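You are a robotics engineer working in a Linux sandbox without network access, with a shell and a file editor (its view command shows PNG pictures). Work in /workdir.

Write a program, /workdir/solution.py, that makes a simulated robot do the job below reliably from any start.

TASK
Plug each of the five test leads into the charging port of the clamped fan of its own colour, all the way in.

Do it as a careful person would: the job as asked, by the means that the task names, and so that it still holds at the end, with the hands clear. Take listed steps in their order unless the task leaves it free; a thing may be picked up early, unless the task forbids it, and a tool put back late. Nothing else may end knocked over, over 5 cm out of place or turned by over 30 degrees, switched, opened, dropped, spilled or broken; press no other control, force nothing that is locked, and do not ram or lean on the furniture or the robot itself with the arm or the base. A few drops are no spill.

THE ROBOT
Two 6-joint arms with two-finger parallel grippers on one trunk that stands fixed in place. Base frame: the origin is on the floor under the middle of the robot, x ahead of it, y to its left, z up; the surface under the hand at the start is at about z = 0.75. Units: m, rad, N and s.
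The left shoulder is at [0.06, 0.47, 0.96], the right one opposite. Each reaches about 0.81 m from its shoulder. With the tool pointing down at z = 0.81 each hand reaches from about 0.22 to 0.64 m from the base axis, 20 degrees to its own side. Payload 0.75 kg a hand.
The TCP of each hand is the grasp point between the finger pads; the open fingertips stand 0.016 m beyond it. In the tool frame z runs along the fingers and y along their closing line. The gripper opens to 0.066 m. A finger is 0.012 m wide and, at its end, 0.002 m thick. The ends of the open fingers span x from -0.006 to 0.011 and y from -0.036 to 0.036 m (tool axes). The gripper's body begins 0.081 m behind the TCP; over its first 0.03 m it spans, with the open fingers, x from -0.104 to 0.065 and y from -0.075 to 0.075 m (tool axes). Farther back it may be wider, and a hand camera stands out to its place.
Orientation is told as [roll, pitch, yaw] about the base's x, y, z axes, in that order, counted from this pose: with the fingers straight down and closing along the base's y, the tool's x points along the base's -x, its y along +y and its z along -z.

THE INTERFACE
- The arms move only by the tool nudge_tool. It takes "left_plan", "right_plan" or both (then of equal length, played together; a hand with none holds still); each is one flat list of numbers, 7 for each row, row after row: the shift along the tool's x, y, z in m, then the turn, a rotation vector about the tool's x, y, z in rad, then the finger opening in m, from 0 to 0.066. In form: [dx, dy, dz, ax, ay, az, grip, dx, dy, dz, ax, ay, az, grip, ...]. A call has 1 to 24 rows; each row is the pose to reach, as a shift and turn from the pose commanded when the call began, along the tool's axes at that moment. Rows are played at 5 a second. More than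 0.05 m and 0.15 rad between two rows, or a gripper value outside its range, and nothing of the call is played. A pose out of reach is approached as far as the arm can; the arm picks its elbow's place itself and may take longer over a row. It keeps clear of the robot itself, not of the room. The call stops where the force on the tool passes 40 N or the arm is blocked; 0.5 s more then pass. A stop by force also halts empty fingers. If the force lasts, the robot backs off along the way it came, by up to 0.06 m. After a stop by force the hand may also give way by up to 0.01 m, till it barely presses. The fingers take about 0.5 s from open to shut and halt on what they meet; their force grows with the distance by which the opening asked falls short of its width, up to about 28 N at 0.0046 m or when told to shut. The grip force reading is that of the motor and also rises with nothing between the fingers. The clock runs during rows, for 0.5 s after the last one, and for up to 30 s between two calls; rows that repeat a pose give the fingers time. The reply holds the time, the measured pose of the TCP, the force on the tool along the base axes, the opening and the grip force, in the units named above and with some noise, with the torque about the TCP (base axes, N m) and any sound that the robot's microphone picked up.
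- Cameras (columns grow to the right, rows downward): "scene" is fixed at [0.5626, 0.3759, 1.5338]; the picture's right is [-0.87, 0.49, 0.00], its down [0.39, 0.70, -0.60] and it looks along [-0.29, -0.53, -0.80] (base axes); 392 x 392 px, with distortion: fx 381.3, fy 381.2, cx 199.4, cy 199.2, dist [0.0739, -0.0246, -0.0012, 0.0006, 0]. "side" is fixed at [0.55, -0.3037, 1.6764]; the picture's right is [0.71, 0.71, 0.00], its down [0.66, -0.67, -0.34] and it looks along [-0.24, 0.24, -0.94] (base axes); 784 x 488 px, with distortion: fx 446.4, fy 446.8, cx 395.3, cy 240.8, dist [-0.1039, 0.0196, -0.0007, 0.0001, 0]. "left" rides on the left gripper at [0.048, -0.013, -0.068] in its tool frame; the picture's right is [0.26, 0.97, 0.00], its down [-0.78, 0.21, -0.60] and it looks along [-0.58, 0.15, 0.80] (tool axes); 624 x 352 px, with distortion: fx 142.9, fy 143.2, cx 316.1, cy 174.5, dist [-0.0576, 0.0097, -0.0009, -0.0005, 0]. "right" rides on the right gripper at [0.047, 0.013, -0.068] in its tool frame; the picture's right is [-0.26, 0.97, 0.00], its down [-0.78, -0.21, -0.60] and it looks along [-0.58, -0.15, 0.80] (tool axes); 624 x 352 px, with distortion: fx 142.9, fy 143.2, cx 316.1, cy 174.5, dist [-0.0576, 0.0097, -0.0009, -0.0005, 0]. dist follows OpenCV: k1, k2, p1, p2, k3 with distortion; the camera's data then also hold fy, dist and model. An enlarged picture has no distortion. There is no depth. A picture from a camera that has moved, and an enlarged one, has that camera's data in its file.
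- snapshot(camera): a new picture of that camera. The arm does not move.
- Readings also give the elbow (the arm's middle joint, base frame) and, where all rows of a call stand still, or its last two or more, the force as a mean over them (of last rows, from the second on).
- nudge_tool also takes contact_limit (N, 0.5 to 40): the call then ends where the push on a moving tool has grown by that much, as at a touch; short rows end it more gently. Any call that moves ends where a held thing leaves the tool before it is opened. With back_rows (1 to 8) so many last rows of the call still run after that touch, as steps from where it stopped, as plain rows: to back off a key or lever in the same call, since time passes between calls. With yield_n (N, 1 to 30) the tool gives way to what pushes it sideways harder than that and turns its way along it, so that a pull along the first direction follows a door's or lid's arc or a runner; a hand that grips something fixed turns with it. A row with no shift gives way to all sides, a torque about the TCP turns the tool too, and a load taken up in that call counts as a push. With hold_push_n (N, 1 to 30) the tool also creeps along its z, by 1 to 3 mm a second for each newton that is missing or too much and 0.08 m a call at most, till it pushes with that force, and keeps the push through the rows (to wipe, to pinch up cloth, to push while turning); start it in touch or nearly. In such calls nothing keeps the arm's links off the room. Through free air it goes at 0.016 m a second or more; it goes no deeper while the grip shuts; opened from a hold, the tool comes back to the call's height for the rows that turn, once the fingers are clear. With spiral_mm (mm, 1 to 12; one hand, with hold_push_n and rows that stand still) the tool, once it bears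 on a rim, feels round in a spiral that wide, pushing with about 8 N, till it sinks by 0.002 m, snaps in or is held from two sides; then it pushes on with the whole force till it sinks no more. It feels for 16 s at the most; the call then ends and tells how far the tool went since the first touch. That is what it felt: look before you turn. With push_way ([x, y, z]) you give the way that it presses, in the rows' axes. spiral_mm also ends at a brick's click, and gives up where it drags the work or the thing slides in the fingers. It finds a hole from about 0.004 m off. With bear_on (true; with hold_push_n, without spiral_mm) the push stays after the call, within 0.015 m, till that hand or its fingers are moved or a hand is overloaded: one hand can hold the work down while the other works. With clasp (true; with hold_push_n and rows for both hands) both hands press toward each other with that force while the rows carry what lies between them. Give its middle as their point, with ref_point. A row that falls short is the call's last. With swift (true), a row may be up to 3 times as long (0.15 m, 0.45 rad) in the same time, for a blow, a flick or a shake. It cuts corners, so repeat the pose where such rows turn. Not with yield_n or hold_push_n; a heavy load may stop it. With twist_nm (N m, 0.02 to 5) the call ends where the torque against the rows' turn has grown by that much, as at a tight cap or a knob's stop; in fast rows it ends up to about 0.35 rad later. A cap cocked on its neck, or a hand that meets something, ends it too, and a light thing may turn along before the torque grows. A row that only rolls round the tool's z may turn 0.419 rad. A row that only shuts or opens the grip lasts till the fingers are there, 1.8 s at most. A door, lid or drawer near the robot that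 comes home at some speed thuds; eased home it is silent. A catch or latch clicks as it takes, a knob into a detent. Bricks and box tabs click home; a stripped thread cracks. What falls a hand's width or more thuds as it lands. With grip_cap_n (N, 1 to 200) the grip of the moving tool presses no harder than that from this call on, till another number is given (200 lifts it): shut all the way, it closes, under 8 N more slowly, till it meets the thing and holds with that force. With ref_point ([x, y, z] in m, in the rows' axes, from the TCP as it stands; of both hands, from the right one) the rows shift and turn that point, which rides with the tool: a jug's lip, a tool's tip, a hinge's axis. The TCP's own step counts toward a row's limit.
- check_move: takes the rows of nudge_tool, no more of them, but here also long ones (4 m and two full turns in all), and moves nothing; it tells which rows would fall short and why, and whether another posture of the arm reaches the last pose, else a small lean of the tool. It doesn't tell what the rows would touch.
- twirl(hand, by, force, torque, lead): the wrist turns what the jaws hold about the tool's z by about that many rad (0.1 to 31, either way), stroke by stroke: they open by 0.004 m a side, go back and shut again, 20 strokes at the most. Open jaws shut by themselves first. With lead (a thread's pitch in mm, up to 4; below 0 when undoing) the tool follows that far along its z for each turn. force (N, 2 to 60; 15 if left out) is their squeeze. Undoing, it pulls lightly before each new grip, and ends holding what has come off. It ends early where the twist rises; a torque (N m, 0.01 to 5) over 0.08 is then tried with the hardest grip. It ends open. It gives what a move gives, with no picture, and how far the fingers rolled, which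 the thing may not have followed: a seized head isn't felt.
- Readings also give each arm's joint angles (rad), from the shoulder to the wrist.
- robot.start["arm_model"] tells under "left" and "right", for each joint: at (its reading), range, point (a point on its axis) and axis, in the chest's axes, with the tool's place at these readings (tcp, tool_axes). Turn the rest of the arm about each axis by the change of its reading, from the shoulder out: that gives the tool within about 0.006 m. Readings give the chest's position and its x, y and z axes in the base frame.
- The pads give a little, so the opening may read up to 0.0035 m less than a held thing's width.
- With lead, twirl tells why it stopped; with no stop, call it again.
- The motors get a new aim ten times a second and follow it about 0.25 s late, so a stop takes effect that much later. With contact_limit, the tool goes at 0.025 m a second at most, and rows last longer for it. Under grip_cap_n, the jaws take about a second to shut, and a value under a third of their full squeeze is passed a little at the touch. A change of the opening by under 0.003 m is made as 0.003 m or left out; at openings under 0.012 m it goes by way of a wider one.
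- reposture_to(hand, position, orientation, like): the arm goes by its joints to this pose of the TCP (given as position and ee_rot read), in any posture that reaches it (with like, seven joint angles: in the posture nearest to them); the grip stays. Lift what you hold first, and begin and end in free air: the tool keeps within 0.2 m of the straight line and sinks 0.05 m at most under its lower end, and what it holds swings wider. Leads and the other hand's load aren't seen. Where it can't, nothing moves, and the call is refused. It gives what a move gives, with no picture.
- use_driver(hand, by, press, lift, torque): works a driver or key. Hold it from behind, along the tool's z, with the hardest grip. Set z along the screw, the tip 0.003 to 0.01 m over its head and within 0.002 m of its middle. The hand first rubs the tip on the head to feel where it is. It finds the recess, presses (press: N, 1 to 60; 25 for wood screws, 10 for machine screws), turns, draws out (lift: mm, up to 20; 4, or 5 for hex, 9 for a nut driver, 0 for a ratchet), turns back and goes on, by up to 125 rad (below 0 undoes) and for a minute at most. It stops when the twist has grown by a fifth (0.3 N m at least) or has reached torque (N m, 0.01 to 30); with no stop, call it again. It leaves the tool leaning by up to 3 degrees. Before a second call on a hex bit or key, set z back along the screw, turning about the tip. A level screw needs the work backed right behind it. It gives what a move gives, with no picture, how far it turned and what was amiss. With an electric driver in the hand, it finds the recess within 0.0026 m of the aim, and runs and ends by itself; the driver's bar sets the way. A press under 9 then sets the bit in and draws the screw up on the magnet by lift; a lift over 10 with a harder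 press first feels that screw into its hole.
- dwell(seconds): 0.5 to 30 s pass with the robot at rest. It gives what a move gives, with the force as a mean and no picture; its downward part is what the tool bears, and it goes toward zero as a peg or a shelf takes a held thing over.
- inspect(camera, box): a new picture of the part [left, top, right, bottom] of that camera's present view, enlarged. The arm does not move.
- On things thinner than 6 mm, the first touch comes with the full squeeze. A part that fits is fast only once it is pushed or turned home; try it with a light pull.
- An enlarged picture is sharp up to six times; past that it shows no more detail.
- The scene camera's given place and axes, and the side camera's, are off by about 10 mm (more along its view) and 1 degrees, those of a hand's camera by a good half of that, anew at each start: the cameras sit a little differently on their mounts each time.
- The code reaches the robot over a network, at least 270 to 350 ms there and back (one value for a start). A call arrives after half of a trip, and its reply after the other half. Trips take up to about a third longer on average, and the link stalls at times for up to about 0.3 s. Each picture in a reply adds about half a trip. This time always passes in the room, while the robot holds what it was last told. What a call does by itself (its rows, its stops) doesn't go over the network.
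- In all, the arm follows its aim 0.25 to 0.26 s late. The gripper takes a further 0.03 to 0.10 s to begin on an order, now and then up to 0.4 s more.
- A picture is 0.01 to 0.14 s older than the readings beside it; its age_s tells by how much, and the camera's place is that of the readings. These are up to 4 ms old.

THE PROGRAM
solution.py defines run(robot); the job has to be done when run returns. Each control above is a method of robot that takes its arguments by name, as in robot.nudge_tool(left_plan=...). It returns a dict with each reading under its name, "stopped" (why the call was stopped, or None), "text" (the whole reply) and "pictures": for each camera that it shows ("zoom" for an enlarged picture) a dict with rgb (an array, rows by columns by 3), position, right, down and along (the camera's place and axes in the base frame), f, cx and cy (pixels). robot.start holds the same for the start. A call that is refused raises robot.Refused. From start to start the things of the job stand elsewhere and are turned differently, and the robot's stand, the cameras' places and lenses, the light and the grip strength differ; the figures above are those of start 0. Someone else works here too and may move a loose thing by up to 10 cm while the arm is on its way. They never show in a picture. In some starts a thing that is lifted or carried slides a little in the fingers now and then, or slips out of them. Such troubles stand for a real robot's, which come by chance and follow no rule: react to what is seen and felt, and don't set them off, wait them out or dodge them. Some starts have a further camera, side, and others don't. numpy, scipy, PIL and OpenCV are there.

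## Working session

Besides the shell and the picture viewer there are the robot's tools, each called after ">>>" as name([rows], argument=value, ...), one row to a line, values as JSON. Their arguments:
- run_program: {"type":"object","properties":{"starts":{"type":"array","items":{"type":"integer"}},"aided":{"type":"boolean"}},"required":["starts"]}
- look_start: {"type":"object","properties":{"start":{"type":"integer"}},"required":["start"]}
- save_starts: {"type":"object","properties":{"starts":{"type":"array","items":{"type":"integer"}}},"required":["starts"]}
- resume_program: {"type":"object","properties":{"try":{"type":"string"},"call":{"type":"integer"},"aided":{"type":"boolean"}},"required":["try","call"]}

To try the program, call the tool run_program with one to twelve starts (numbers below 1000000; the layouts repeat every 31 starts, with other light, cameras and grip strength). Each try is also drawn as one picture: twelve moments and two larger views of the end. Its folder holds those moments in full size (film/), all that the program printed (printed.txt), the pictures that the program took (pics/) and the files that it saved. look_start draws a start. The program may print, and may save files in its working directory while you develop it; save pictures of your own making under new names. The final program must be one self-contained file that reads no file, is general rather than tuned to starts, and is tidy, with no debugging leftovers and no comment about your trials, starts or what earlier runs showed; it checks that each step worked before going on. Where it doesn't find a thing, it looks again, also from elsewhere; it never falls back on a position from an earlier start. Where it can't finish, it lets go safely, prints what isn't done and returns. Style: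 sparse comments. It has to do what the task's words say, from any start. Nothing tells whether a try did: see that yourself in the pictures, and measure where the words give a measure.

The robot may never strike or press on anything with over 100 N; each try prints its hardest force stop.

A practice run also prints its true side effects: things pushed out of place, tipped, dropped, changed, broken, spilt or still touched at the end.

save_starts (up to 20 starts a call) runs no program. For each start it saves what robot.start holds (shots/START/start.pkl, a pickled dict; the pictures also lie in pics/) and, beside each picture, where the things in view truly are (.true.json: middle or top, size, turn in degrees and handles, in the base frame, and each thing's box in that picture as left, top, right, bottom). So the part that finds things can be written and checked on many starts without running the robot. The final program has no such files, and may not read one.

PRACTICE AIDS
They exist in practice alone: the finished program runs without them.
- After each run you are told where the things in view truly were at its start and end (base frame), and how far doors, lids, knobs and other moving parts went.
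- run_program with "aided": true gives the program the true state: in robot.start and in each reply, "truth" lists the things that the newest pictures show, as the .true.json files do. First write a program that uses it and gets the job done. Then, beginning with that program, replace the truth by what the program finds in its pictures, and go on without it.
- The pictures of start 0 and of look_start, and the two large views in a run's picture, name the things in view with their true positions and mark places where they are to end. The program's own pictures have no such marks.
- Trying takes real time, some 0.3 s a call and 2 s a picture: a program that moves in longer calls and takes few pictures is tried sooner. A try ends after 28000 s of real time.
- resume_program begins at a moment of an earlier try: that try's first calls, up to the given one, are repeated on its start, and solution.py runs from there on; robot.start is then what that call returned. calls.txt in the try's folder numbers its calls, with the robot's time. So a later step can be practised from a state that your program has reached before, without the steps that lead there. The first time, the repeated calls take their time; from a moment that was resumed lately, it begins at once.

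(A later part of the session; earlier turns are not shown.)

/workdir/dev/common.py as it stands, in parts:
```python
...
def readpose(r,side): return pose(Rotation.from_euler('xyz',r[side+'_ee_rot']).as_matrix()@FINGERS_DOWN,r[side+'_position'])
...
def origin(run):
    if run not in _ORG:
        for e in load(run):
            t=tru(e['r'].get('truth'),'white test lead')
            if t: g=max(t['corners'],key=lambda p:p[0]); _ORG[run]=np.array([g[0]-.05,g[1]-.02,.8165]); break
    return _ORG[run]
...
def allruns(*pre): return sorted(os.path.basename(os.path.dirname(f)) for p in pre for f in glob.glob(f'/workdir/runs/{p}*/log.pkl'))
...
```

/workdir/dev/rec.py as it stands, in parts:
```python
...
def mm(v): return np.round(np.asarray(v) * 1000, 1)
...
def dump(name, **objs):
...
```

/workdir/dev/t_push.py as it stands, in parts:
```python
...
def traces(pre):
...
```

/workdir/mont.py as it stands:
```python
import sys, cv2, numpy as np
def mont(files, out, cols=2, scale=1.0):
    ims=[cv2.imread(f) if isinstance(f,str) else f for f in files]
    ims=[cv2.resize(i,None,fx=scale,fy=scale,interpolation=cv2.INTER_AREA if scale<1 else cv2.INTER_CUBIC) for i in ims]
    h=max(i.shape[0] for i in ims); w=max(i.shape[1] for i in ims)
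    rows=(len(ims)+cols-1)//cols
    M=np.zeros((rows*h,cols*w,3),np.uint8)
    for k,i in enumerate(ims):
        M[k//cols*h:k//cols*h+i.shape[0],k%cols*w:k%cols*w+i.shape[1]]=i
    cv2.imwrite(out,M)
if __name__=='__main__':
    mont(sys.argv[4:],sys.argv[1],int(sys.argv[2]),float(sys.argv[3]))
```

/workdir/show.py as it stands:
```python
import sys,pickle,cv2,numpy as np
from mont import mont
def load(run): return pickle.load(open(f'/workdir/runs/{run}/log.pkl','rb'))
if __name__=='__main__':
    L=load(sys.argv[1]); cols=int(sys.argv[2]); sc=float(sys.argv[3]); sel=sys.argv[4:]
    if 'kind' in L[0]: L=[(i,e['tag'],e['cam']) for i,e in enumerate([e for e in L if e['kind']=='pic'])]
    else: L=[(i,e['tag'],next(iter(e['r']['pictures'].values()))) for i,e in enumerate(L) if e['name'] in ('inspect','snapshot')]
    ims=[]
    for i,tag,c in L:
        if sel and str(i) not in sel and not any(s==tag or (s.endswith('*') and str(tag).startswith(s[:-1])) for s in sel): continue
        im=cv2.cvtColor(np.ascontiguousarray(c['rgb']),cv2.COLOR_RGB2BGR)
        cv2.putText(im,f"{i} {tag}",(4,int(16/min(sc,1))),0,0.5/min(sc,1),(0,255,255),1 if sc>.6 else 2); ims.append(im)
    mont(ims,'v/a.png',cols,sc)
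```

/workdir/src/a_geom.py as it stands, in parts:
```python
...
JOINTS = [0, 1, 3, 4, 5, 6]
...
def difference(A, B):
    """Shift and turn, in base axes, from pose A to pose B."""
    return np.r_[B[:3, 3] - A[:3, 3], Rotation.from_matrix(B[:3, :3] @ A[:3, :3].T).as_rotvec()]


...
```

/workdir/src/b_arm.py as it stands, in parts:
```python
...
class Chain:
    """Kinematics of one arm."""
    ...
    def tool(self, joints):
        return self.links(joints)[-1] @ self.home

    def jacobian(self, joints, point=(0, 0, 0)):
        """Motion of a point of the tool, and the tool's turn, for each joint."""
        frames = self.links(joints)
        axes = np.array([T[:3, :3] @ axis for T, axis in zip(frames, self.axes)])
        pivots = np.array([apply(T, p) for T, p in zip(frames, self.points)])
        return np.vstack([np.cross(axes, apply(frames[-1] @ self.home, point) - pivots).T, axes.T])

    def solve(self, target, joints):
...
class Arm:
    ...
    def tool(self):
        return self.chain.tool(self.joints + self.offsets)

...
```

View /workdir/v/a.png

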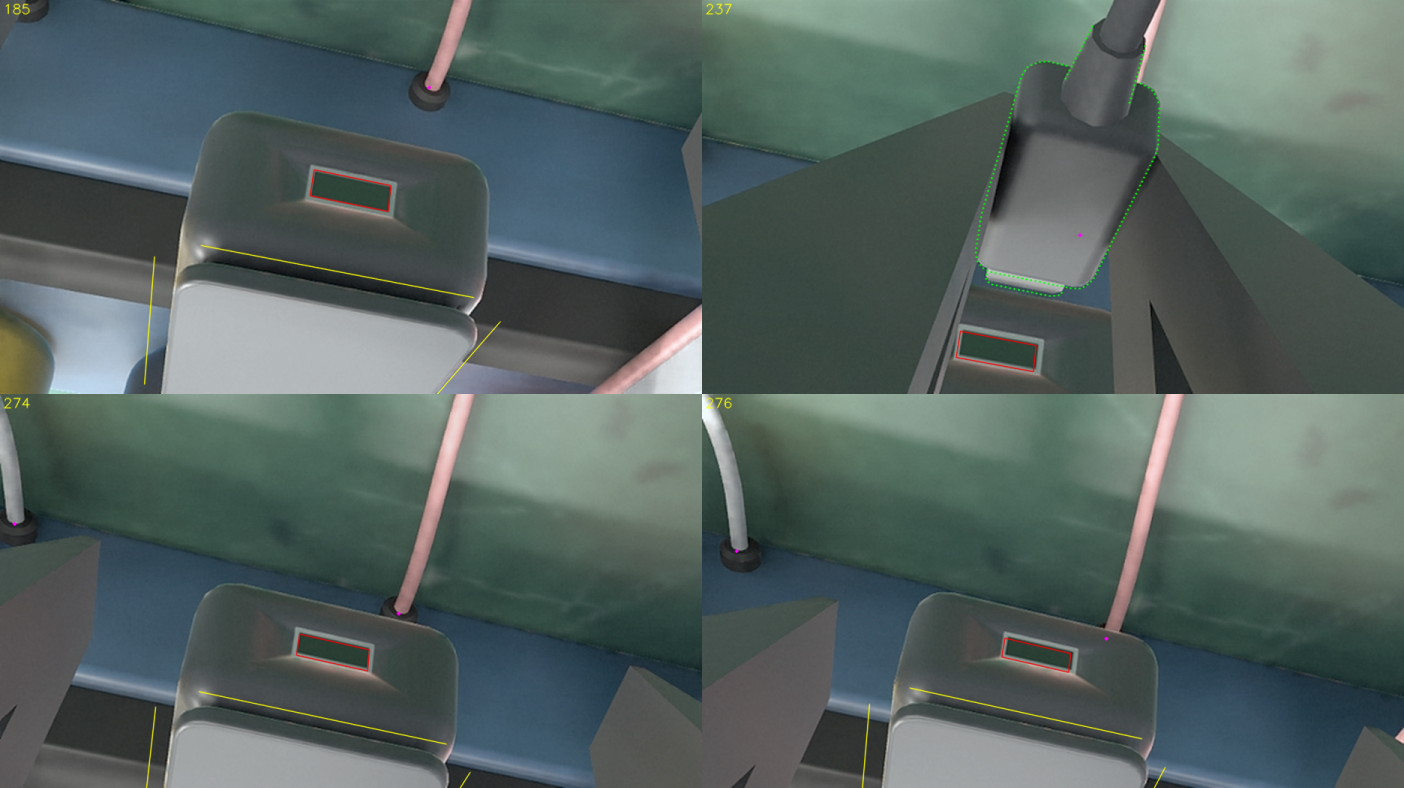

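```bash
cd /workdir; cat > dev/t_drift.py <<'E'
import re,sys,glob,numpy as np
from dev.t_push import traces
np.set_printoptions(precision=1,suppress=True,linewidth=170)
from collections import defaultdict
G=defaultdict(list); snapf=[]
for run,who,ok,snap,T in traces(sys.argv[1:]):
    if not len(T) or T[:,0].max()==0: continue
    if snap: snapf.append(T[-1,0])
    T=T[:-1] if snap else T
    hi=T[(T[:,0]>=12.5)&(T[:,1]>2.4)]
    if len(hi) and (snap or run.endswith('17')): G[who[:1]+who[2]+who[-1]+('*' if run.endswith('t17') else '')].append((run,hi[-1,0],*hi[-1,1:4]))
for k,v in sorted(G.items()):
    A=np.array([x[1:] for x in v]); print(k,len(A),'push',A[:,0].mean().round(1),'x',np.percentile(A[:,1],[0,10,50,90,100]),'y',np.percentile(A[:,2],[0,10,50,90,100]),'z',np.percentile(A[:,3],[0,10,50,90,100]))
print(np.unique(snapf,return_counts=True))
E
python3 -m dev.t_drift 031 032 033 034 035 036 037; awk -F'[][]' '$2>=700 && $2<=738 || $2>=758 && $2<=779' runs/037_start17/full.txt | cut -c1-130 | grep -v '   0.0 '
```

```text
bal 41 push 15.5 x [3.4 4.2 4.7 5.2 5.5] y [-1.  -0.4  0.1  0.6  1.3] z [-0.7 -0.5 -0.3  0.2  0.6]
bal* 45 push 16.8 x [2.5 2.7 3.6 4.2 5.5] y [-2.6 -2.2 -1.9 -1.7 -1.5] z [-1.  -0.8 -0.4  0.6  1.4]
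bar 1 push 15.0 x [5.2 5.2 5.2 5.2 5.2] y [-0.7 -0.7 -0.7 -0.7 -0.7] z [-0.8 -0.8 -0.8 -0.8 -0.8]
bur 40 push 16.2 x [2.7 3.6 4.5 5.4 5.7] y [-1.2 -0.7 -0.2  0.2  0.6] z [-0.8 -0.6 -0.2  0.1  0.2]
bur* 1 push 15.0 x [4.1 4.1 4.1 4.1 4.1] y [-0.6 -0.6 -0.6 -0.6 -0.6] z [0.1 0.1 0.1 0.1 0.1]
pnl 38 push 15.1 x [3.1 3.3 4.  4.8 5.3] y [-0.8 -0.3 -0.1  0.2  0.7] z [-0.6 -0.3  0.   0.4  0.7]
pnl* 27 push 18.1 x [2.8 3.4 3.9 4.6 5.8] y [-2.2 -2.1 -1.7 -1.4 -1.1] z [-0.5 -0.4  0.1  0.8  1.6]
wil 5 push 13.5 x [3.1 3.3 4.  4.6 4.8] y [-0.4 -0.4 -0.2  0.3  0.5] z [-0.2 -0.2 -0.1  0.9  1.4]
wir 42 push 14.7 x [2.7 3.4 4.2 4.6 5.4] y [-1.3 -0.7 -0.3  0.4  0.9] z [-1.  -0.5 -0.2  0.1  0.3]
wir* 1 push 15.0 x [4.3 4.3 4.3 4.3 4.3] y [-0.7 -0.7 -0.7 -0.7 -0.7] z [0.2 0.2 0.2 0.2 0.2]
yll 6 push 15.0 x [4.1 4.3 4.7 5.1 5.1] y [-0.6 -0.6 -0.2  0.1  0.1] z [-0.1 -0.1  0.3  0.6  0.7]
ylr 33 push 14.9 x [3.2 3.7 4.6 5.1 5.3] y [-1.5 -0.8 -0.2  0.5  1.2] z [-0.9 -0.5 -0.2  0.1  1.2]
ylr* 1 push 15.0 x [4.7 4.7 4.7 4.7 4.7] y [-1. -1. -1. -1. -1.] z [-0.1 -0.1 -0.1 -0.1 -0.1]
(array([12.5, 15. , 17.5, 20. , 22.5, 25. ]), array([  3,  47, 116,  40,   8,   3]))
[704] held 0.88 [-0.   0.  -0.3  0.4 12.2  0.1] 0.0113
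[713]   2.5 [ 0.9 -0.5 -0.2] [-7.  3.  3.] [-14.   8. -10. -18.  -2.   9.] 
[714]   5.0 [ 1.9 -0.7 -0. ] [-7. -1.  6.] [-25.   7. -11. -20.  -2.   4.] 
[715]   5.0 [ 1.8 -0.8 -0.1] [-12.   5.   3.] [-28.   7. -10. -17.  -4.   1.] 
[716]   7.5 [ 3.  -1.2 -0.3] [-7. -5.  4.] [-38.   6. -12. -22.  -4.   3.] 
[717]   7.5 [ 3.  -1.2 -0.2] [-13.   2.   4.] [-39.   7. -12. -21.  -3.   4.] 
[718]  10.0 [ 3.  -1.6 -0.2] [-16.   3.   3.] [-51.   7. -15. -26.  -4.   6.] 
[719]  12.5 [ 4.1 -1.8 -0.1] [-9. -6.  4.] [-62.   6. -16. -32.  -2.   6.] 
[720] push False [ 3.8 -0.4 -0.1]  sighted
[721]   2.5 [ 3.6 -0.7 -0.1] [-7.  2.  5.] [-21.  11.  -3. -10.   4.   7.] 
[722]   5.0 [ 3.9 -0.7  0.1] [-10.   1.   5.] [-30.  10.  -7. -17.   4.   7.] 
[723]   7.5 [ 4. -1.  0.] [-13.   2.   5.] [-39.  10. -10. -25.   2.   8.] 
[724]  10.0 [ 4.1 -1.2 -0.1] [-9. -6.  2.] [-51.   9. -12. -30.   1.   5.] 
[725]  12.5 [ 3.8 -1.6 -0.4] [-11.  -8.   0.] [-63.   8. -13. -34.   1.   7.] 
[726]  15.0 [ 3.9 -1.7 -0.3] [-10.  -8.  -3.] [-75.   6. -13. -38.   1.  10.] 
[727]  17.5 [ 4.1 -1.9 -0.5] [-10. -12.  -3.] [-86.   5. -15. -42.   4.   8.] 
[728]  20.0 [ 4.1 -2.2 -0.5] [-17.  -7.  -6.] [-97.   4. -19. -48.   7.  12.] 
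[729] push False [ 3.9  0.6 -0.1]  sighted
[730]   2.5 [ 3.8  0.2 -0. ] [-2. -4.  5.] [-25.  12.   3.  -5.  17.   5.] 
[731]   5.0 [ 3.7 -0.5  0.1] [-7. -1.  4.] [-36.  12.  -1. -12.  17.   9.] 
[732]   7.5 [ 3.9 -0.7  0. ] [-9. -2.  6.] [-45.  11.  -3. -20.  15.  10.] 
[733]  10.0 [ 3.8 -0.9 -0.2] [ -2. -13.  -0.] [-56.  11.  -6. -26.  15.   8.] 
[734]  12.5 [ 3.9 -1.  -0.2] [-9. -9. -1.] [-68.  10.  -7. -31.  15.   9.] 
[735]  15.0 [ 4.  -1.3 -0.2] [-13.  -7.  -2.] [-79.  10.  -8. -36.  15.   9.] 
[736]  17.5 [ 4.  -1.4 -0.3] [ -8. -16.  -2.] [-92.   9. -10. -38.  17.   4.] 
[737]  20.0 [ 3.9 -2.  -0.5] [-16.  -9.  -6.] [-104.    7.  -14.  -41.   18.    6.] 
[738] push False [2.7 0.9 0.2]  sighted
[759] pick [1.  0.9 1.9] 0.0113
[761] held 0.95 [ 1.5 -0.1  0.4  1.1 -3.3  0.6] 0.0113
[764] held 0.97 [-0.2  0.1  0.2 -1.   2.7 -0.5] 0.0113
[771]   2.5 [ 0.5  0.3 -0.3] [-7. -9.  1.] [-17.  -4. -12.   4.   0.  -6.] 
[772]   5.0 [ 1.4  0.5 -0. ] [ 0. 12. -2.] [-33.  -5. -12.  -4.  -2.  -7.] 
[773]   7.5 [1.7 0.3 0.1] [-6.  3. -3.] [-49.  -5. -14. -11.  -2.  -6.] 
[774]  10.0 [ 2.2 -0.2 -0.3] [-14.  -8.   2.] [-64.  -6. -17. -19.  -2.  -4.] 
[775]  12.5 [ 3.8 -0.7 -0.1] [-18. -10.   1.] [-78.  -6. -20. -27.  -2.  -3.] 
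[776]  12.5 [ 4.  -0.7 -0.1] [-15.  -6.   3.] [-78.  -5. -23. -26.  -1.  -5.] 
[777]  15.0 [ 4.7 -1.  -0.1] [-22. -12.  -0.] [-93.  -6. -24. -32.  -5.  -2.] 
[778]    ! steer heard: snap stops so far: 1
[778]  17.5 [ 7.9 -1.5 -0.1] [-20.  -5.   0.] [-106.   -8.  -23.  -40.   -9.   -0.] heard: snap
[779] push True [ 7.8  0.  -0.2] heard: snap sighted
```

```bash
cd /workdir; cat > dev/t_j.py <<'E'
from dev.common import *
run,side,a,b=sys.argv[1],sys.argv[2],int(sys.argv[3]),int(sys.argv[4])
L=load(run); ch=Chain(L[0]['r'],side); J0=None
for i in range(a,b+1):
    r=L[i]['r']; T=readpose(r,side); J=ch.solve(T,np.array(r[side+'_joint angles'])[JOINTS])
    if J0 is None: J0,T0=J,T; print('joints',J.round(2),'tool',T[:3,3])
    print(i,'dJ',mm(J-J0).round(),'dT',mm(difference(T0,T)),np.round(r[side+'_wrist_force']),np.round(r[side+'_wrist_torque'],2))
E
python3 -m dev.t_j 037_start17 left 720 729; python3 -m dev.t_j 037_start17 left 252 260; awk -F'[][]' '$2>=180 && $2<=225' runs/037_start19/full.txt | grep -v '   0.0 ' | cut -c1-100
```

```text
joints [ 0.86  0.42  1.86 -0.54  0.75  1.32] tool [0.3977 0.1815 0.8288]
720 dJ [0. 0. 0. 0. 0. 0.] dT [0. 0. 0. 0. 0. 0.] [-0. -2.  4.] [-0.11 -0.04 -0.1 ]
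721 dJ [ -0.   2.  -5.   9.   6. -13.] dT [-0.3 -0.4  0.1  3.3  6.2 -3.5] [-7.  2.  5.] [-0.17 -0.13 -0.06]
722 dJ [ -1.   2.  -6.  10.   7. -10.] dT [ 0.  -0.5  0.3  1.5  6.1  0.8] [-10.   1.   5.] [-0.14 -0.02 -0.19]
723 dJ [ -0.   3.  -9.  11.  11. -14.] dT [ 0.  -0.8  0.3  4.2  7.3 -1.1] [-13.   2.   5.] [-0.23 -0.03 -0.08]
724 dJ [ 1.  4. -8.  5.  9. -4.] dT [ 0.2 -1.   0.1  3.5  3.2  1.5] [-9. -6.  2.] [-0.1   0.16 -0.13]
725 dJ [  2.   4.  -8.   5.   8. -16.] dT [ -0.1  -1.2  -0.1   8.1   4.5 -10.6] [-11.  -8.   0.] [-0.05  0.16 -0.14]
726 dJ [  2.   5.  -9.   5.   8. -16.] dT [  0.   -1.3  -0.1   8.1   4.5 -10.6] [-10.  -8.  -3.] [-0.02  0.08 -0.22]
727 dJ [ 1.  4. -6.  4.  1. -6.] dT [ 0.3 -1.5 -0.4 -0.1  2.  -3. ] [-10. -12.  -3.] [-0.13  0.19 -0.12]
728 dJ [ -0.   4.  -7.  10.   2. -20.] dT [  0.2  -1.7  -0.3   1.5   6.1 -11.2] [-17.  -7.  -6.] [-0.2   0.13 -0.42]
729 dJ [-1. -0. -1.  2.  4. -4.] dT [0.  0.9 0.1 3.6 2.2 0.5] [ 2. -5.  3.] [-0.23 -0.13 -0.23]
joints [ 0.95  0.6   1.52 -0.36  0.96  1.22] tool [0.3947 0.1013 0.8297]
252 dJ [0. 0. 0. 0. 0. 0.] dT [0. 0. 0. 0. 0. 0.] [ 0. -1. -1.] [-0.09 -0.15  0.02]
253 dJ [-0.  2. -5.  6.  6. -5.] dT [-0.3 -0.5  0.3  0.6  5.   0.3] [-4.  3. -0.] [-0.08 -0.09 -0.02]
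254 dJ [-0.  1. -5.  6.  6. -5.] dT [-0.3 -0.5  0.4  0.6  5.   0.3] [-4. -3. -1.] [ 0.06 -0.03  0.  ]
255 dJ [ 1.  2. -6.  4.  6. -1.] dT [-0.2 -0.8  0.3  0.8  3.1  2.3] [-7.  1.  1.] [-0.1   0.09 -0.06]
256 dJ [ 2.  4. -6. -2.  2. -1.] dT [ 0.4 -1.4 -0.1  1.1 -1.9 -3.7] [-5. -9.  0.] [-0.04  0.18  0.04]
257 dJ [ 2.  4. -7. -2.  2. -2.] dT [ 0.4 -1.7 -0.1  1.1 -1.9 -4.7] [-7. -7. -2.] [-0.05  0.18  0.01]
258 dJ [ 3.  4. -6. -4. -2. -4.] dT [ 0.5 -2.  -0.4  1.2 -3.9 -9.7] [ -7. -10.  -4.] [-0.01  0.19 -0.05]
259 dJ [ 3.  4. -5. -5. -6.  3.] dT [ 0.8 -2.4 -0.5 -3.4 -6.2 -4.2] [-11. -12.  -5.] [-0.07  0.06 -0.16]
260 dJ [ 1. -2.  6. -8. -6.  5.] dT [ 0.1  0.5  0.   0.4 -6.  -2. ] [ 0. -0.  2.] [-0.11 -0.15 -0.08]
[185]   seen pink 0.93 [-54.   16.5] -0.2
[185] plan 0.3 black pink yellow
[185] TAKE black left pitch 0.35 to [ 6.5 80.   0. ]
[188] sight True [ 0.1 -0.8]
[191] lying 0.98 [-44.  138.2  -0.6] [ 0.01 -0.01 -0.  ]
[198] pick [-0.4 -0.2  2.1] 0.0112
[200] held 0.85 [ 0.5  0.1  0.2 -3.8 -5.3 -4.2] 0.0112
[202] held 0.88 [ 0.1  0.1 -0.   1.3 -3.7  2.6] 0.0112
[209]   2.5 [-0.1  0.2 -0.3] [-4.  2. -4.] [-14.  -7.  -3.  -6.  -8.  -6.] 
[210]   5.0 [ 0.2  0.1 -0.2] [-4.  0. -4.] [-24.  -7.  -4. -14. -10.  -6.] 
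[211]   7.5 [ 2.1  0.7 -0.5] [-12.   8.  -4.] [-34. -10.  -1. -22. -15.  -1.] 
[212]   7.5 [ 2.4  0.6 -0.6] [-6. -3. -4.] [-34. -11.   2. -22. -18.   0.] 
[213]  10.0 [ 2.7  0.5 -0.6] [-6. -4. -5.] [-48. -12.   1. -28. -20.  -2.] 
[214]  12.5 [ 3.1  0.4 -0.3] [-15.   6.  -5.] [-61. -12.  -3. -33. -21.   1.] 
[215]  15.0 [ 4.4  0.2 -0.2] [-18.   7.   0.] [-73. -12.  -7. -39. -19.   1.] 
[216]  15.0 [ 4.7  0.2 -0.2] [-17.   5.   1.] [-73. -11. -11. -36. -15.  -2.] 
[217]    ! steer heard: snap
[217]  17.5 [ 8.1  0.2 -0.2] [-21.   7.  -2.] [-85. -14. -10. -41. -17.  -0.] heard: snap
[218] push True [ 8.2  0.4 -0.2] heard: snap sighted
[223] seated black 0.87 0.15 [ 0.7  0.2 -0.2 -0.2 19.9  6.5]
[223] plan 0.3 pink yellow
[223] TAKE pink left pitch 0.35 to [  6.5 160.    0. ]
```

```bash
cd /workdir; cat > dev/t_give.py <<'E'
import re,sys,glob,numpy as np
np.set_printoptions(precision=2,suppress=True,linewidth=170)
nums=lambda s:[float(x) for x in re.findall(r'-?\d+\.?\d*',s)]
rows=[]
for d in sorted(g for p in sys.argv[1:] for g in glob.glob(f'/workdir/runs/{p}_*')):
    A={};side=None;last=None
    for l in open(d+'/full.txt'):
        n,t=l.rstrip().split('] ',1); w=t.split()
        if w[0] in('left','right'): v=nums(t); A[w[0]]=dict(off=v[2:8],g=[])
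        elif w[0]=='TAKE': side=w[2]
        elif w[0]=='TROUBLE' and 'injected' in t: break
        elif re.match(r'\d+\.\d$',w[0]): last=nums(t)[:4]
        elif w[0]=='push' and w[1]=='True': A[side]['g'].append((np.array(last[1:])-nums(t)[:3])/last[0]*17.5)
    for s,a in A.items():
        if a['g']: rows.append((d[-11:].lstrip('/'),s[0],np.r_[a['off'][3:],np.mean(a['g'],0),np.std(a['g'],0)]))
for s in 'lr':
    R=sorted([r for r in rows if r[1]==s],key=lambda r:r[2][4]); M=np.array([r[2] for r in R])
    for r in R[:5]+R[-5:]: print(r[0],s,r[2])
    print('mean',M.mean(0),'\nsd',M.std(0)); print(np.corrcoef(np.c_[M[:,:3],abs(M[:,:3]),M[:,3:6]].T)[6:,:6])
E
python3 -m dev.t_give 031 032 033 034 035 036 037
```

```text
037_start17 l [-21.   -99.3  -37.3    0.17  -2.13  -0.28   0.27   0.2    0.18]
037_start16 l [ 23.2  -41.5  -19.4   -0.12  -0.99   0.22   0.12   0.06   0.01]
032_start36 l [-27.1  -31.4   28.     0.04  -0.83  -0.17   0.04   0.13   0.09]
032_start10 l [-19.   -27.1    1.8   -0.18  -0.54   0.23   0.28   0.04   0.13]
033_start36 l [-21.1  -26.6   20.7    0.23  -0.51  -0.41   0.03   0.01   0.11]
032_start9 l [-52.5   32.2  -48.1    0.41   0.58   0.23   0.06   0.     0.12]
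035_start71 l [-51.3   32.3  -50.9    0.25   0.58   0.32   0.25   0.12   0.08]
037_start12 l [51.8  10.8  84.3  -0.12  0.64  0.23  0.    0.06  0.12]
033_start63 l [ 8.4  28.   -4.7   0.27  0.87 -0.2   0.03  0.07  0.2 ]
037_start15 l [  5.2   53.5  -36.     0.32   1.25  -0.13   0.08   0.15   0.23]
mean [-3.25 -6.9  10.24  0.18 -0.1  -0.04  0.08  0.06  0.08] 
sd [39.05 26.8  39.51  0.21  0.59  0.23  0.08  0.06  0.06]
[[-0.64  0.25  0.    0.21 -0.06  0.18]
 [ 0.08  0.97  0.17  0.17 -0.43  0.29]
 [ 0.39  0.3  -0.16  0.08 -0.25 -0.07]]
037_start13 r [17.9  57.5  21.6   0.35 -1.75  0.24  0.36  0.32  0.18]
037_start14 r [ 29.7   65.4  -42.8    0.49  -1.49   0.08   0.14   0.31   0.14]
037_start17 r [43.3  26.6  79.2   0.1  -1.2   0.    0.08  0.22  0.14]
033_start63 r [ -1.5   38.8  -21.5    0.42  -0.91  -0.03   0.06   0.25   0.12]
032_start62 r [ -7.3   42.4  -18.7    0.47  -0.87   0.     0.17   0.26   0.08]
037_start15 r [  1.1   -8.9  -48.2    0.04   0.6   -0.06   0.08   0.15   0.12]
032_start11 r [-46.8  -25.1  -12.8    0.33   0.6   -0.44   0.13   0.08   0.06]
033_start39 r [-12.   -42.9    6.     0.04   1.07  -0.1    0.11   0.02   0.15]
035_start70 r [ -5.4  -41.4   -2.1    0.05   1.14  -0.03   0.18   0.33   0.11]
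037_start12 r [ -9.5  -41.6    5.1    0.12   1.14  -0.35   0.27   0.     0.14]
mean [-22.37   9.92   2.14   0.34  -0.21  -0.19   0.13   0.12   0.1 ] 
sd [32.08 24.95 32.39  0.19  0.65  0.24  0.1   0.09  0.07]
[[-0.65  0.48  0.12  0.6   0.    0.06]
 [-0.1  -0.95 -0.01 -0.27 -0.34 -0.42]
 [ 0.14  0.54 -0.3   0.12  0.42  0.07]]
```

```bash
cd /workdir; cat > dev/t_give2.py <<'E'
from dev.common import *
import re
nums=lambda s:[float(x) for x in re.findall(r'-?\d+\.?\d*',s)]
rows=[]
for run in allruns(*sys.argv[1:]):
    L=load(run); A={}; last=None
    for l in open(f'runs/{run}/full.txt'):
        n,t=l.rstrip().split('] ',1); n=int(n[1:]); w=t.split()
        if w[0] in('left','right'): v=nums(t); A[w[0]]=(np.array(v[2:8])/1e3,np.array(v[8:12])/1e3,Chain(L[0]['r'],w[0]))
        elif w[0]=='TAKE': side=w[2]
        elif w[0]=='TROUBLE' and 'injected' in t: break
        elif re.match(r'\d+\.\d$',w[0]): last=(n,nums(t))
        elif w[0]=='push' and w[1]=='True':
            off,fr,ch=A[side]; q=[ch.solve(readpose(L[i]['r'],side),np.array(L[i]['r'][side+'_joint angles'])[JOINTS]) for i in (last[0],n)]
            T=[ch.tool(x+off) for x in q]
            rows.append(dict(run=run,side=side,off=off,fr=fr,org=origin(run) if L[0]['r'].get('truth') else None,ch=ch,q=q,load=np.array(last[1][7:13])/1e3,drift=(np.array(last[1][1:4])-nums(t)[:3])/1e3,push=last[1][0],e=difference(ch.tool(q[1]),T[1]),F=np.array(L[last[0]]['r'][side+'_wrist_force'])-L[n]['r'][side+'_wrist_force']))
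for r in rows: r['ch']=r['ch'].__dict__
pickle.dump(rows,open('give.pkl','wb'))
for r in rows:
    if r['run'] in('037_start17','037_start14','037_start12'): print(r['run'],r['side'][0],mm(r['off']).round(),'e',mm(r['e']).round(),'fr',mm(r['fr']).round(),'drift',mm(r['drift']))
E
python3 -m dev.t_give2 031 032 033 034 035 036 037
```

```text
037_start12 r [  1.   2.  -2. -10. -42.   5.] e [  7.   6.   2.  23. -34.  11.] fr [512. -51. 816.   2.] drift [-0.3  1.3 -0.6]
037_start12 r [  1.   2.  -2. -10. -42.   5.] e [  6.   6.   1.  26. -31.  11.] fr [512. -51. 816.   2.] drift [ 0.4  1.3 -0.2]
037_start12 l [-2. -2.  3. 52. 11. 84.] e [ -8.  -2.  -3. -53.  46.  96.] fr [493. -60. 816. -15.] drift [-0.1  0.6  0.3]
037_start12 l [-2. -2.  3. 52. 11. 84.] e [ -7.  -0.  -3. -57.  40. 107.] fr [493. -60. 816. -15.] drift [-0.1  0.5  0.1]
037_start12 r [  1.   2.  -2. -10. -42.   5.] e [  6.   6.   1.  28. -30.  10.] fr [512. -51. 816.   2.] drift [ 0.3  1.3 -0.4]
037_start14 r [ -1.  -5.   6.  30.  65. -43.] e [ -7. -13.  -2. -62.  33.  -3.] fr [337. -47. 816.   8.] drift [ 0.5 -1.   0.2]
037_start14 r [ -1.  -5.   6.  30.  65. -43.] e [ -6. -14.  -2. -64.  32.  -2.] fr [337. -47. 816.   8.] drift [ 0.6 -1.4  0.1]
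037_start14 l [ -1.   0.   5.  -5. -17. -89.] e [  1.  -2.  -1.  20.  -5. -92.] fr [357. -49. 816.   4.] drift [ 0.2 -0.3 -0.2]
037_start14 l [ -1.   0.   5.  -5. -17. -89.] e [  1.  -1.  -1.  19.  -7. -92.] fr [357. -49. 816.   4.] drift [ 0.3 -0.3 -0.2]
037_start14 r [ -1.  -5.   6.  30.  65. -43.] e [ -8. -12.  -2. -60.  43.  11.] fr [337. -47. 816.   8.] drift [ 0.3 -1.9 -0.1]
037_start17 r [-2. -6. 10. 43. 27. 79.] e [  -8.   -6.   -3.   22.   38. -112.] fr [390.   6. 816.  14.] drift [ 0.  -1.   0.1]
037_start17 r [-2. -6. 10. 43. 27. 79.] e [  -8.   -6.   -3.   18.   43. -107.] fr [390.   6. 816.  14.] drift [ 0.2 -1.1 -0.2]
037_start17 r [-2. -6. 10. 43. 27. 79.] e [  -8.   -5.   -3.   20.   47. -100.] fr [390.   6. 816.  14.] drift [ 0.1 -1.5  0.1]
037_start17 l [  0.   4.  -4. -21. -99. -37.] e [   0.  -21.   -2.  -48.    7. -103.] fr [425.   3. 817.   1.] drift [ 0.1 -2.7 -0.2]
037_start17 l [  0.   4.  -4. -21. -99. -37.] e [ 10. -18.   2. -61. -48. -82.] fr [425.   3. 817.   1.] drift [-0.2 -2.4 -0.3]
037_start17 l [  0.   4.  -4. -21. -99. -37.] e [  -1.  -20.   -3.  -44.   16. -104.] fr [425.   3. 817.   1.] drift [ 0.4 -2.8 -0.8]
037_start17 l [  0.   4.  -4. -21. -99. -37.] e [ 11. -18.   2. -61. -50. -81.] fr [425.   3. 817.   1.] drift [ 0.1 -2.6 -0.3]
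037_start17 l [  0.   4.  -4. -21. -99. -37.] e [  8. -19.   2. -61. -42. -86.] fr [425.   3. 817.   1.] drift [ 0.6 -1.9 -0.1]
```

```bash
cd /workdir; grep -A1 -E 'TAKE .* left .* 0\. \]' runs/037_start17/full.txt | grep -v '^--' | cut -c1-50 | paste - - | cut -c1-100; cat > dev/t_give3.py <<'E'
from dev.common import *
R=pickle.load(open('give.pkl','rb'))
def chain(r): c=Chain.__new__(Chain); c.__dict__.update(r['ch']); return c
D=np.array([r['drift'] for r in R])*1e3
def test(name,feat):
    F=np.array([feat(r,chain(r)) for r in R])*1e3      # n,k,3
    A=F.transpose(0,2,1).reshape(-1,F.shape[1]); b=D.ravel(); c=np.linalg.lstsq(A,b,rcond=None)[0]
    res=(b-A@c).reshape(-1,3); print(name,'coef',c.round(2),'res sd',res.std(0).round(2),'max',abs(res).max(0).round(2))
print('raw',D.std(0))
def base(r,c): J=c.jacobian(r['q'][1])[:3]; return [J[:,i]*r['load'][i] for i in range(6)]
def om(r,c): return c.jacobian(r['q'][1])[3:]@r['load']
def shift(r): return np.array([(r['fr'][0]-.353+.025)%.05-.025,(r['fr'][1]+.025)%.05-.025,0])
test('base',base)
test('w x shift',lambda r,c:base(r,c)+[np.cross(om(r,c),shift(r))])
test('w0 x shift',lambda r,c:base(r,c)+[np.cross(r['load'][0]*c.axes[0],shift(r))])
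test('w x e',lambda r,c:base(r,c)+[np.cross(om(r,c),r['e'][:3])])
def mult(r,c,f): J=c.jacobian(r['q'][1])[:3]; return [J[:,i]*r['off'][i]*f(r['load'][i]) for i in (3,4,5)]
test('mult',lambda r,c:base(r,c)+mult(r,c,lambda x:x))
test('mult push',lambda r,c:base(r,c)+mult(r,c,lambda x:r['push']/175))
def cmd(r,c):
    q=r['q'][1]; return difference(c.tool(q+r['load']),c.tool(q+r['load']+r['off']))[:3]-r['e'][:3]
test('cmd',lambda r,c:base(r,c)+[cmd(r,c)])
test('cmd+shift',lambda r,c:base(r,c)+[cmd(r,c),np.cross(om(r,c),shift(r))])
test('j4 y',lambda r,c:base(r,c)+[Y*r['off'][4]*r['load'][0]*c.axes[0][2]])
def rot(r,c): J=c.jacobian(r['q'][1]); return [np.cross(J[3:,i]*r['load'][i],J[:3,k]*r['off'][k]) for i in (0,3,4) for k in (3,4)]
test('all',lambda r,c:base(r,c)+rot(r,c))
E
python3 -m dev.t_give3
```

```text
[182] TAKE black left pitch 0.35 to [ 6.5 80.   0.	[185] sight True [-0.2 -0.1]
[279] TAKE black left pitch 0.35 to [ 6.5 80.   0.	[282] sight True [-0.6  0.5]
[337] TAKE black left pitch 0.45 to [ 6.5 80.   0.	[340] sight True [-0.   0.4]
[477] TAKE black left pitch 0.35 to [ 6.5 80.   0.	[480] sight True [-0.1  0.3]
[556] TAKE black left pitch 0.35 to [ 6.5 80.   0.	[559] sight True [0.8 0.1]
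[584] TAKE pink left pitch 0.35 to [  6.5 160.    	[587] sight True [ 0.2 -0.1]
[594] TAKE pink left pitch 0.35 to [  6.5 160.    	[597] sight True [-0.4  0.7]
[791] TAKE black left pitch 0.35 to [ 6.5 80.   0.	[793] sight True [-0.1  0.2]
[904] TAKE pink left pitch 0.45 to [  6.5 160.    	[907] sight True [0.4 0.5]
[909] TAKE pink left pitch 0.65 to [  6.5 160.    	[911] sight True [0.1 0.3]
[1117] TAKE pink left pitch 0.35 to [  6.5 160.   	[1120] sight True [ 0.1 -0.3]
[1180] TAKE pink left pitch 0.35 to [  6.5 160.   	[1183] sight True [-0.7  1.1]
[1185] TAKE pink left pitch 0.65 to [  6.5 160.   	[1187] sight True [0.5 1.5]
[1253] TAKE pink left pitch 0.35 to [  6.5 160.   	[1256] sight True [-0.7  1.4]
[1297] TAKE black left pitch 0.35 to [ 6.5 80.   0	[1300] sight True [-0.2  1. ]
[1483] TAKE pink left pitch 0.35 to [  6.5 160.   	[1485] sight True [-1.  -0.1]
[1603] TAKE pink left pitch 0.35 to [  6.5 160.   	[1606] sight True [-1.2 -0.6]
[1608] TAKE pink left pitch 0.55 to [  6.5 160.   	[1610] sight True [-0.  0.]
[1685] TAKE pink left pitch 0.35 to [  6.5 160.   	[1688] sight True [ 0.7 -0.8]
[1690] TAKE pink left pitch 0.65 to [  6.5 160.   	[1692] sight True [-0.1 -0.7]
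[1765] TAKE black left pitch 0.35 to [ 6.5 80.   0	[1768] sight True [0.7 0.9]
[1898] TAKE black left pitch 0.35 to [ 6.5 80.   0	[1901] sight True [1.6 0.2]
[2154] TAKE pink left pitch 0.35 to [  6.5 160.   	[2157] sight True [-0.3 -0.8]
[2159] TAKE pink left pitch 0.65 to [  6.5 160.   	[2161] sight True [0.8 0.3]
raw [0.2498 0.7556 0.2804]
base coef [   0.     -0.03    0.02    0.03   -0.07 -407.84] res sd [0.27 0.72 0.29] max [0.87 2.19 0.87]
w x shift coef [   0.01   -0.01    0.01   -0.01   -0.05 -168.01   -0.82] res sd [0.24 0.48 0.31] max [0.69 1.42 0.81]
w0 x shift coef [   0.     -0.02    0.01   -0.     -0.03 -126.25   -0.77] res sd [0.28 0.45 0.27] max [0.75 1.35 0.76]
w x e coef [   0.     -0.03    0.02    0.03   -0.08 -355.01   -0.54] res sd [0.26 0.66 0.29] max [1.18 2.26 1.  ]
mult coef [   -0.      -0.04     0.02     0.04    -0.07  -608.65    -0.45    -2.93 12005.67] res sd [0.29 0.63 0.32] max [0.84 3.34 1.22]
mult push coef [   0.01   -0.03    0.01   -0.      0.02 -207.31    0.21    0.97  149.09] res sd [0.37 0.3  0.31] max [1.22 0.89 0.79]
cmd coef [   0.     -0.02    0.02    0.02   -0.08 -382.02   -0.64] res sd [0.26 0.64 0.29] max [1.4  2.24 1.  ]
cmd+shift coef [   0.01   -0.01    0.01   -0.01   -0.05 -158.38    0.09   -0.87] res sd [0.25 0.47 0.31] max [0.74 1.42 0.82]
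j4 y coef [  0.    -0.03   0.     0.03   0.04 -86.79   0.3 ] res sd [0.25 0.25 0.27] max [0.7  0.82 0.86]
all coef [  -0.     -0.03    0.02    0.04   -0.08 -320.83   -0.39    0.05   -0.55    1.91    5.     -0.08] res sd [0.29 0.64 0.27] max [1.16 2.29 0.73]
```

```bash
cd /workdir; cat >> dev/t_give3.py <<'E'
print()
def t1(name,f):
    A=np.array([f(r,chain(r)) for r in R]); 
    for k in (0,1,2):
        c=np.linalg.lstsq(A,D[:,k],rcond=None)[0]; print(name,'xyz'[k],c.round(3),(D[:,k]-A@c).std().round(2),abs(D[:,k]-A@c).max().round(2))
sg=lambda r:1 if r['side']=='left' else -1
t1('load0',lambda r,c:[r['off'][4]*r['load'][0],r['off'][3]*r['load'][0]])
t1('load0 only',lambda r,c:[r['off'][4]*r['load'][0]])
t1('push',lambda r,c:[r['off'][4]*r['push']*sg(r),r['off'][3]*r['push']*sg(r)])
t1('push only',lambda r,c:[r['off'][4]*r['push']*sg(r)])
t1('push+base',lambda r,c:[r['off'][4]*r['push']*sg(r),r['push']*sg(r),r['push']])
t1('load3',lambda r,c:[r['off'][4]*r['load'][3],r['off'][4]*r['load'][0],r['off'][4]*r['load'][4]*sg(r)])
print([chain(r).axes[0] for r in R[:5]],[ (r['side'],r['load'].round(3)) for r in R[:5]])
E
python3 -m dev.t_give3 | tail -20; python3 show.py 037_start12 2 0.8 find_fixture
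```

```text
load0 x [-28.375  74.277] 0.2 0.69
load0 y [ -9.143 -24.489] 0.76 2.67
load0 z [-36.62  -37.891] 0.26 0.9
load0 only x [-28.434] 0.24 0.88
load0 only y [-9.124] 0.76 2.72
load0 only z [-36.589] 0.26 0.94
push x [-0.205  0.143] 0.26 1.09
push y [1.26  0.022] 0.25 0.9
push z [ 0.039 -0.037] 0.28 1.0
push only x [-0.199] 0.26 0.92
push only y [1.261] 0.25 0.91
push only z [0.038] 0.28 1.01
push+base x [-0.064 -0.004  0.013] 0.24 0.74
push+base y [1.298 0.002 0.003] 0.25 0.92
push+base z [-0.046  0.002 -0.008] 0.27 0.8
load3 x [-230.83   107.647  175.9  ] 0.25 0.92
load3 y [ 1330.147  -805.818 -1138.21 ] 0.6 2.75
load3 z [-96.296  16.064  32.478] 0.26 0.94
[array([0., 0., 1.]), array([0., 0., 1.]), array([ 0.,  0., -1.]), array([ 0.,  0., -1.]), array([0., 0., 1.])] [('right', array([-0.086, -0.008, -0.022, -0.055, -0.005,  0.012])), ('right', array([-0.102, -0.009, -0.006, -0.052,  0.001,  0.007])), ('left', array([-0.063, -0.011, -0.017, -0.036, -0.013,  0.006])), ('left', array([-0.071, -0.011, -0.016, -0.042, -0.016,  0.006])), ('right', array([-0.104, -0.018,  0.008, -0.05 , -0.017,  0.007]))]
```

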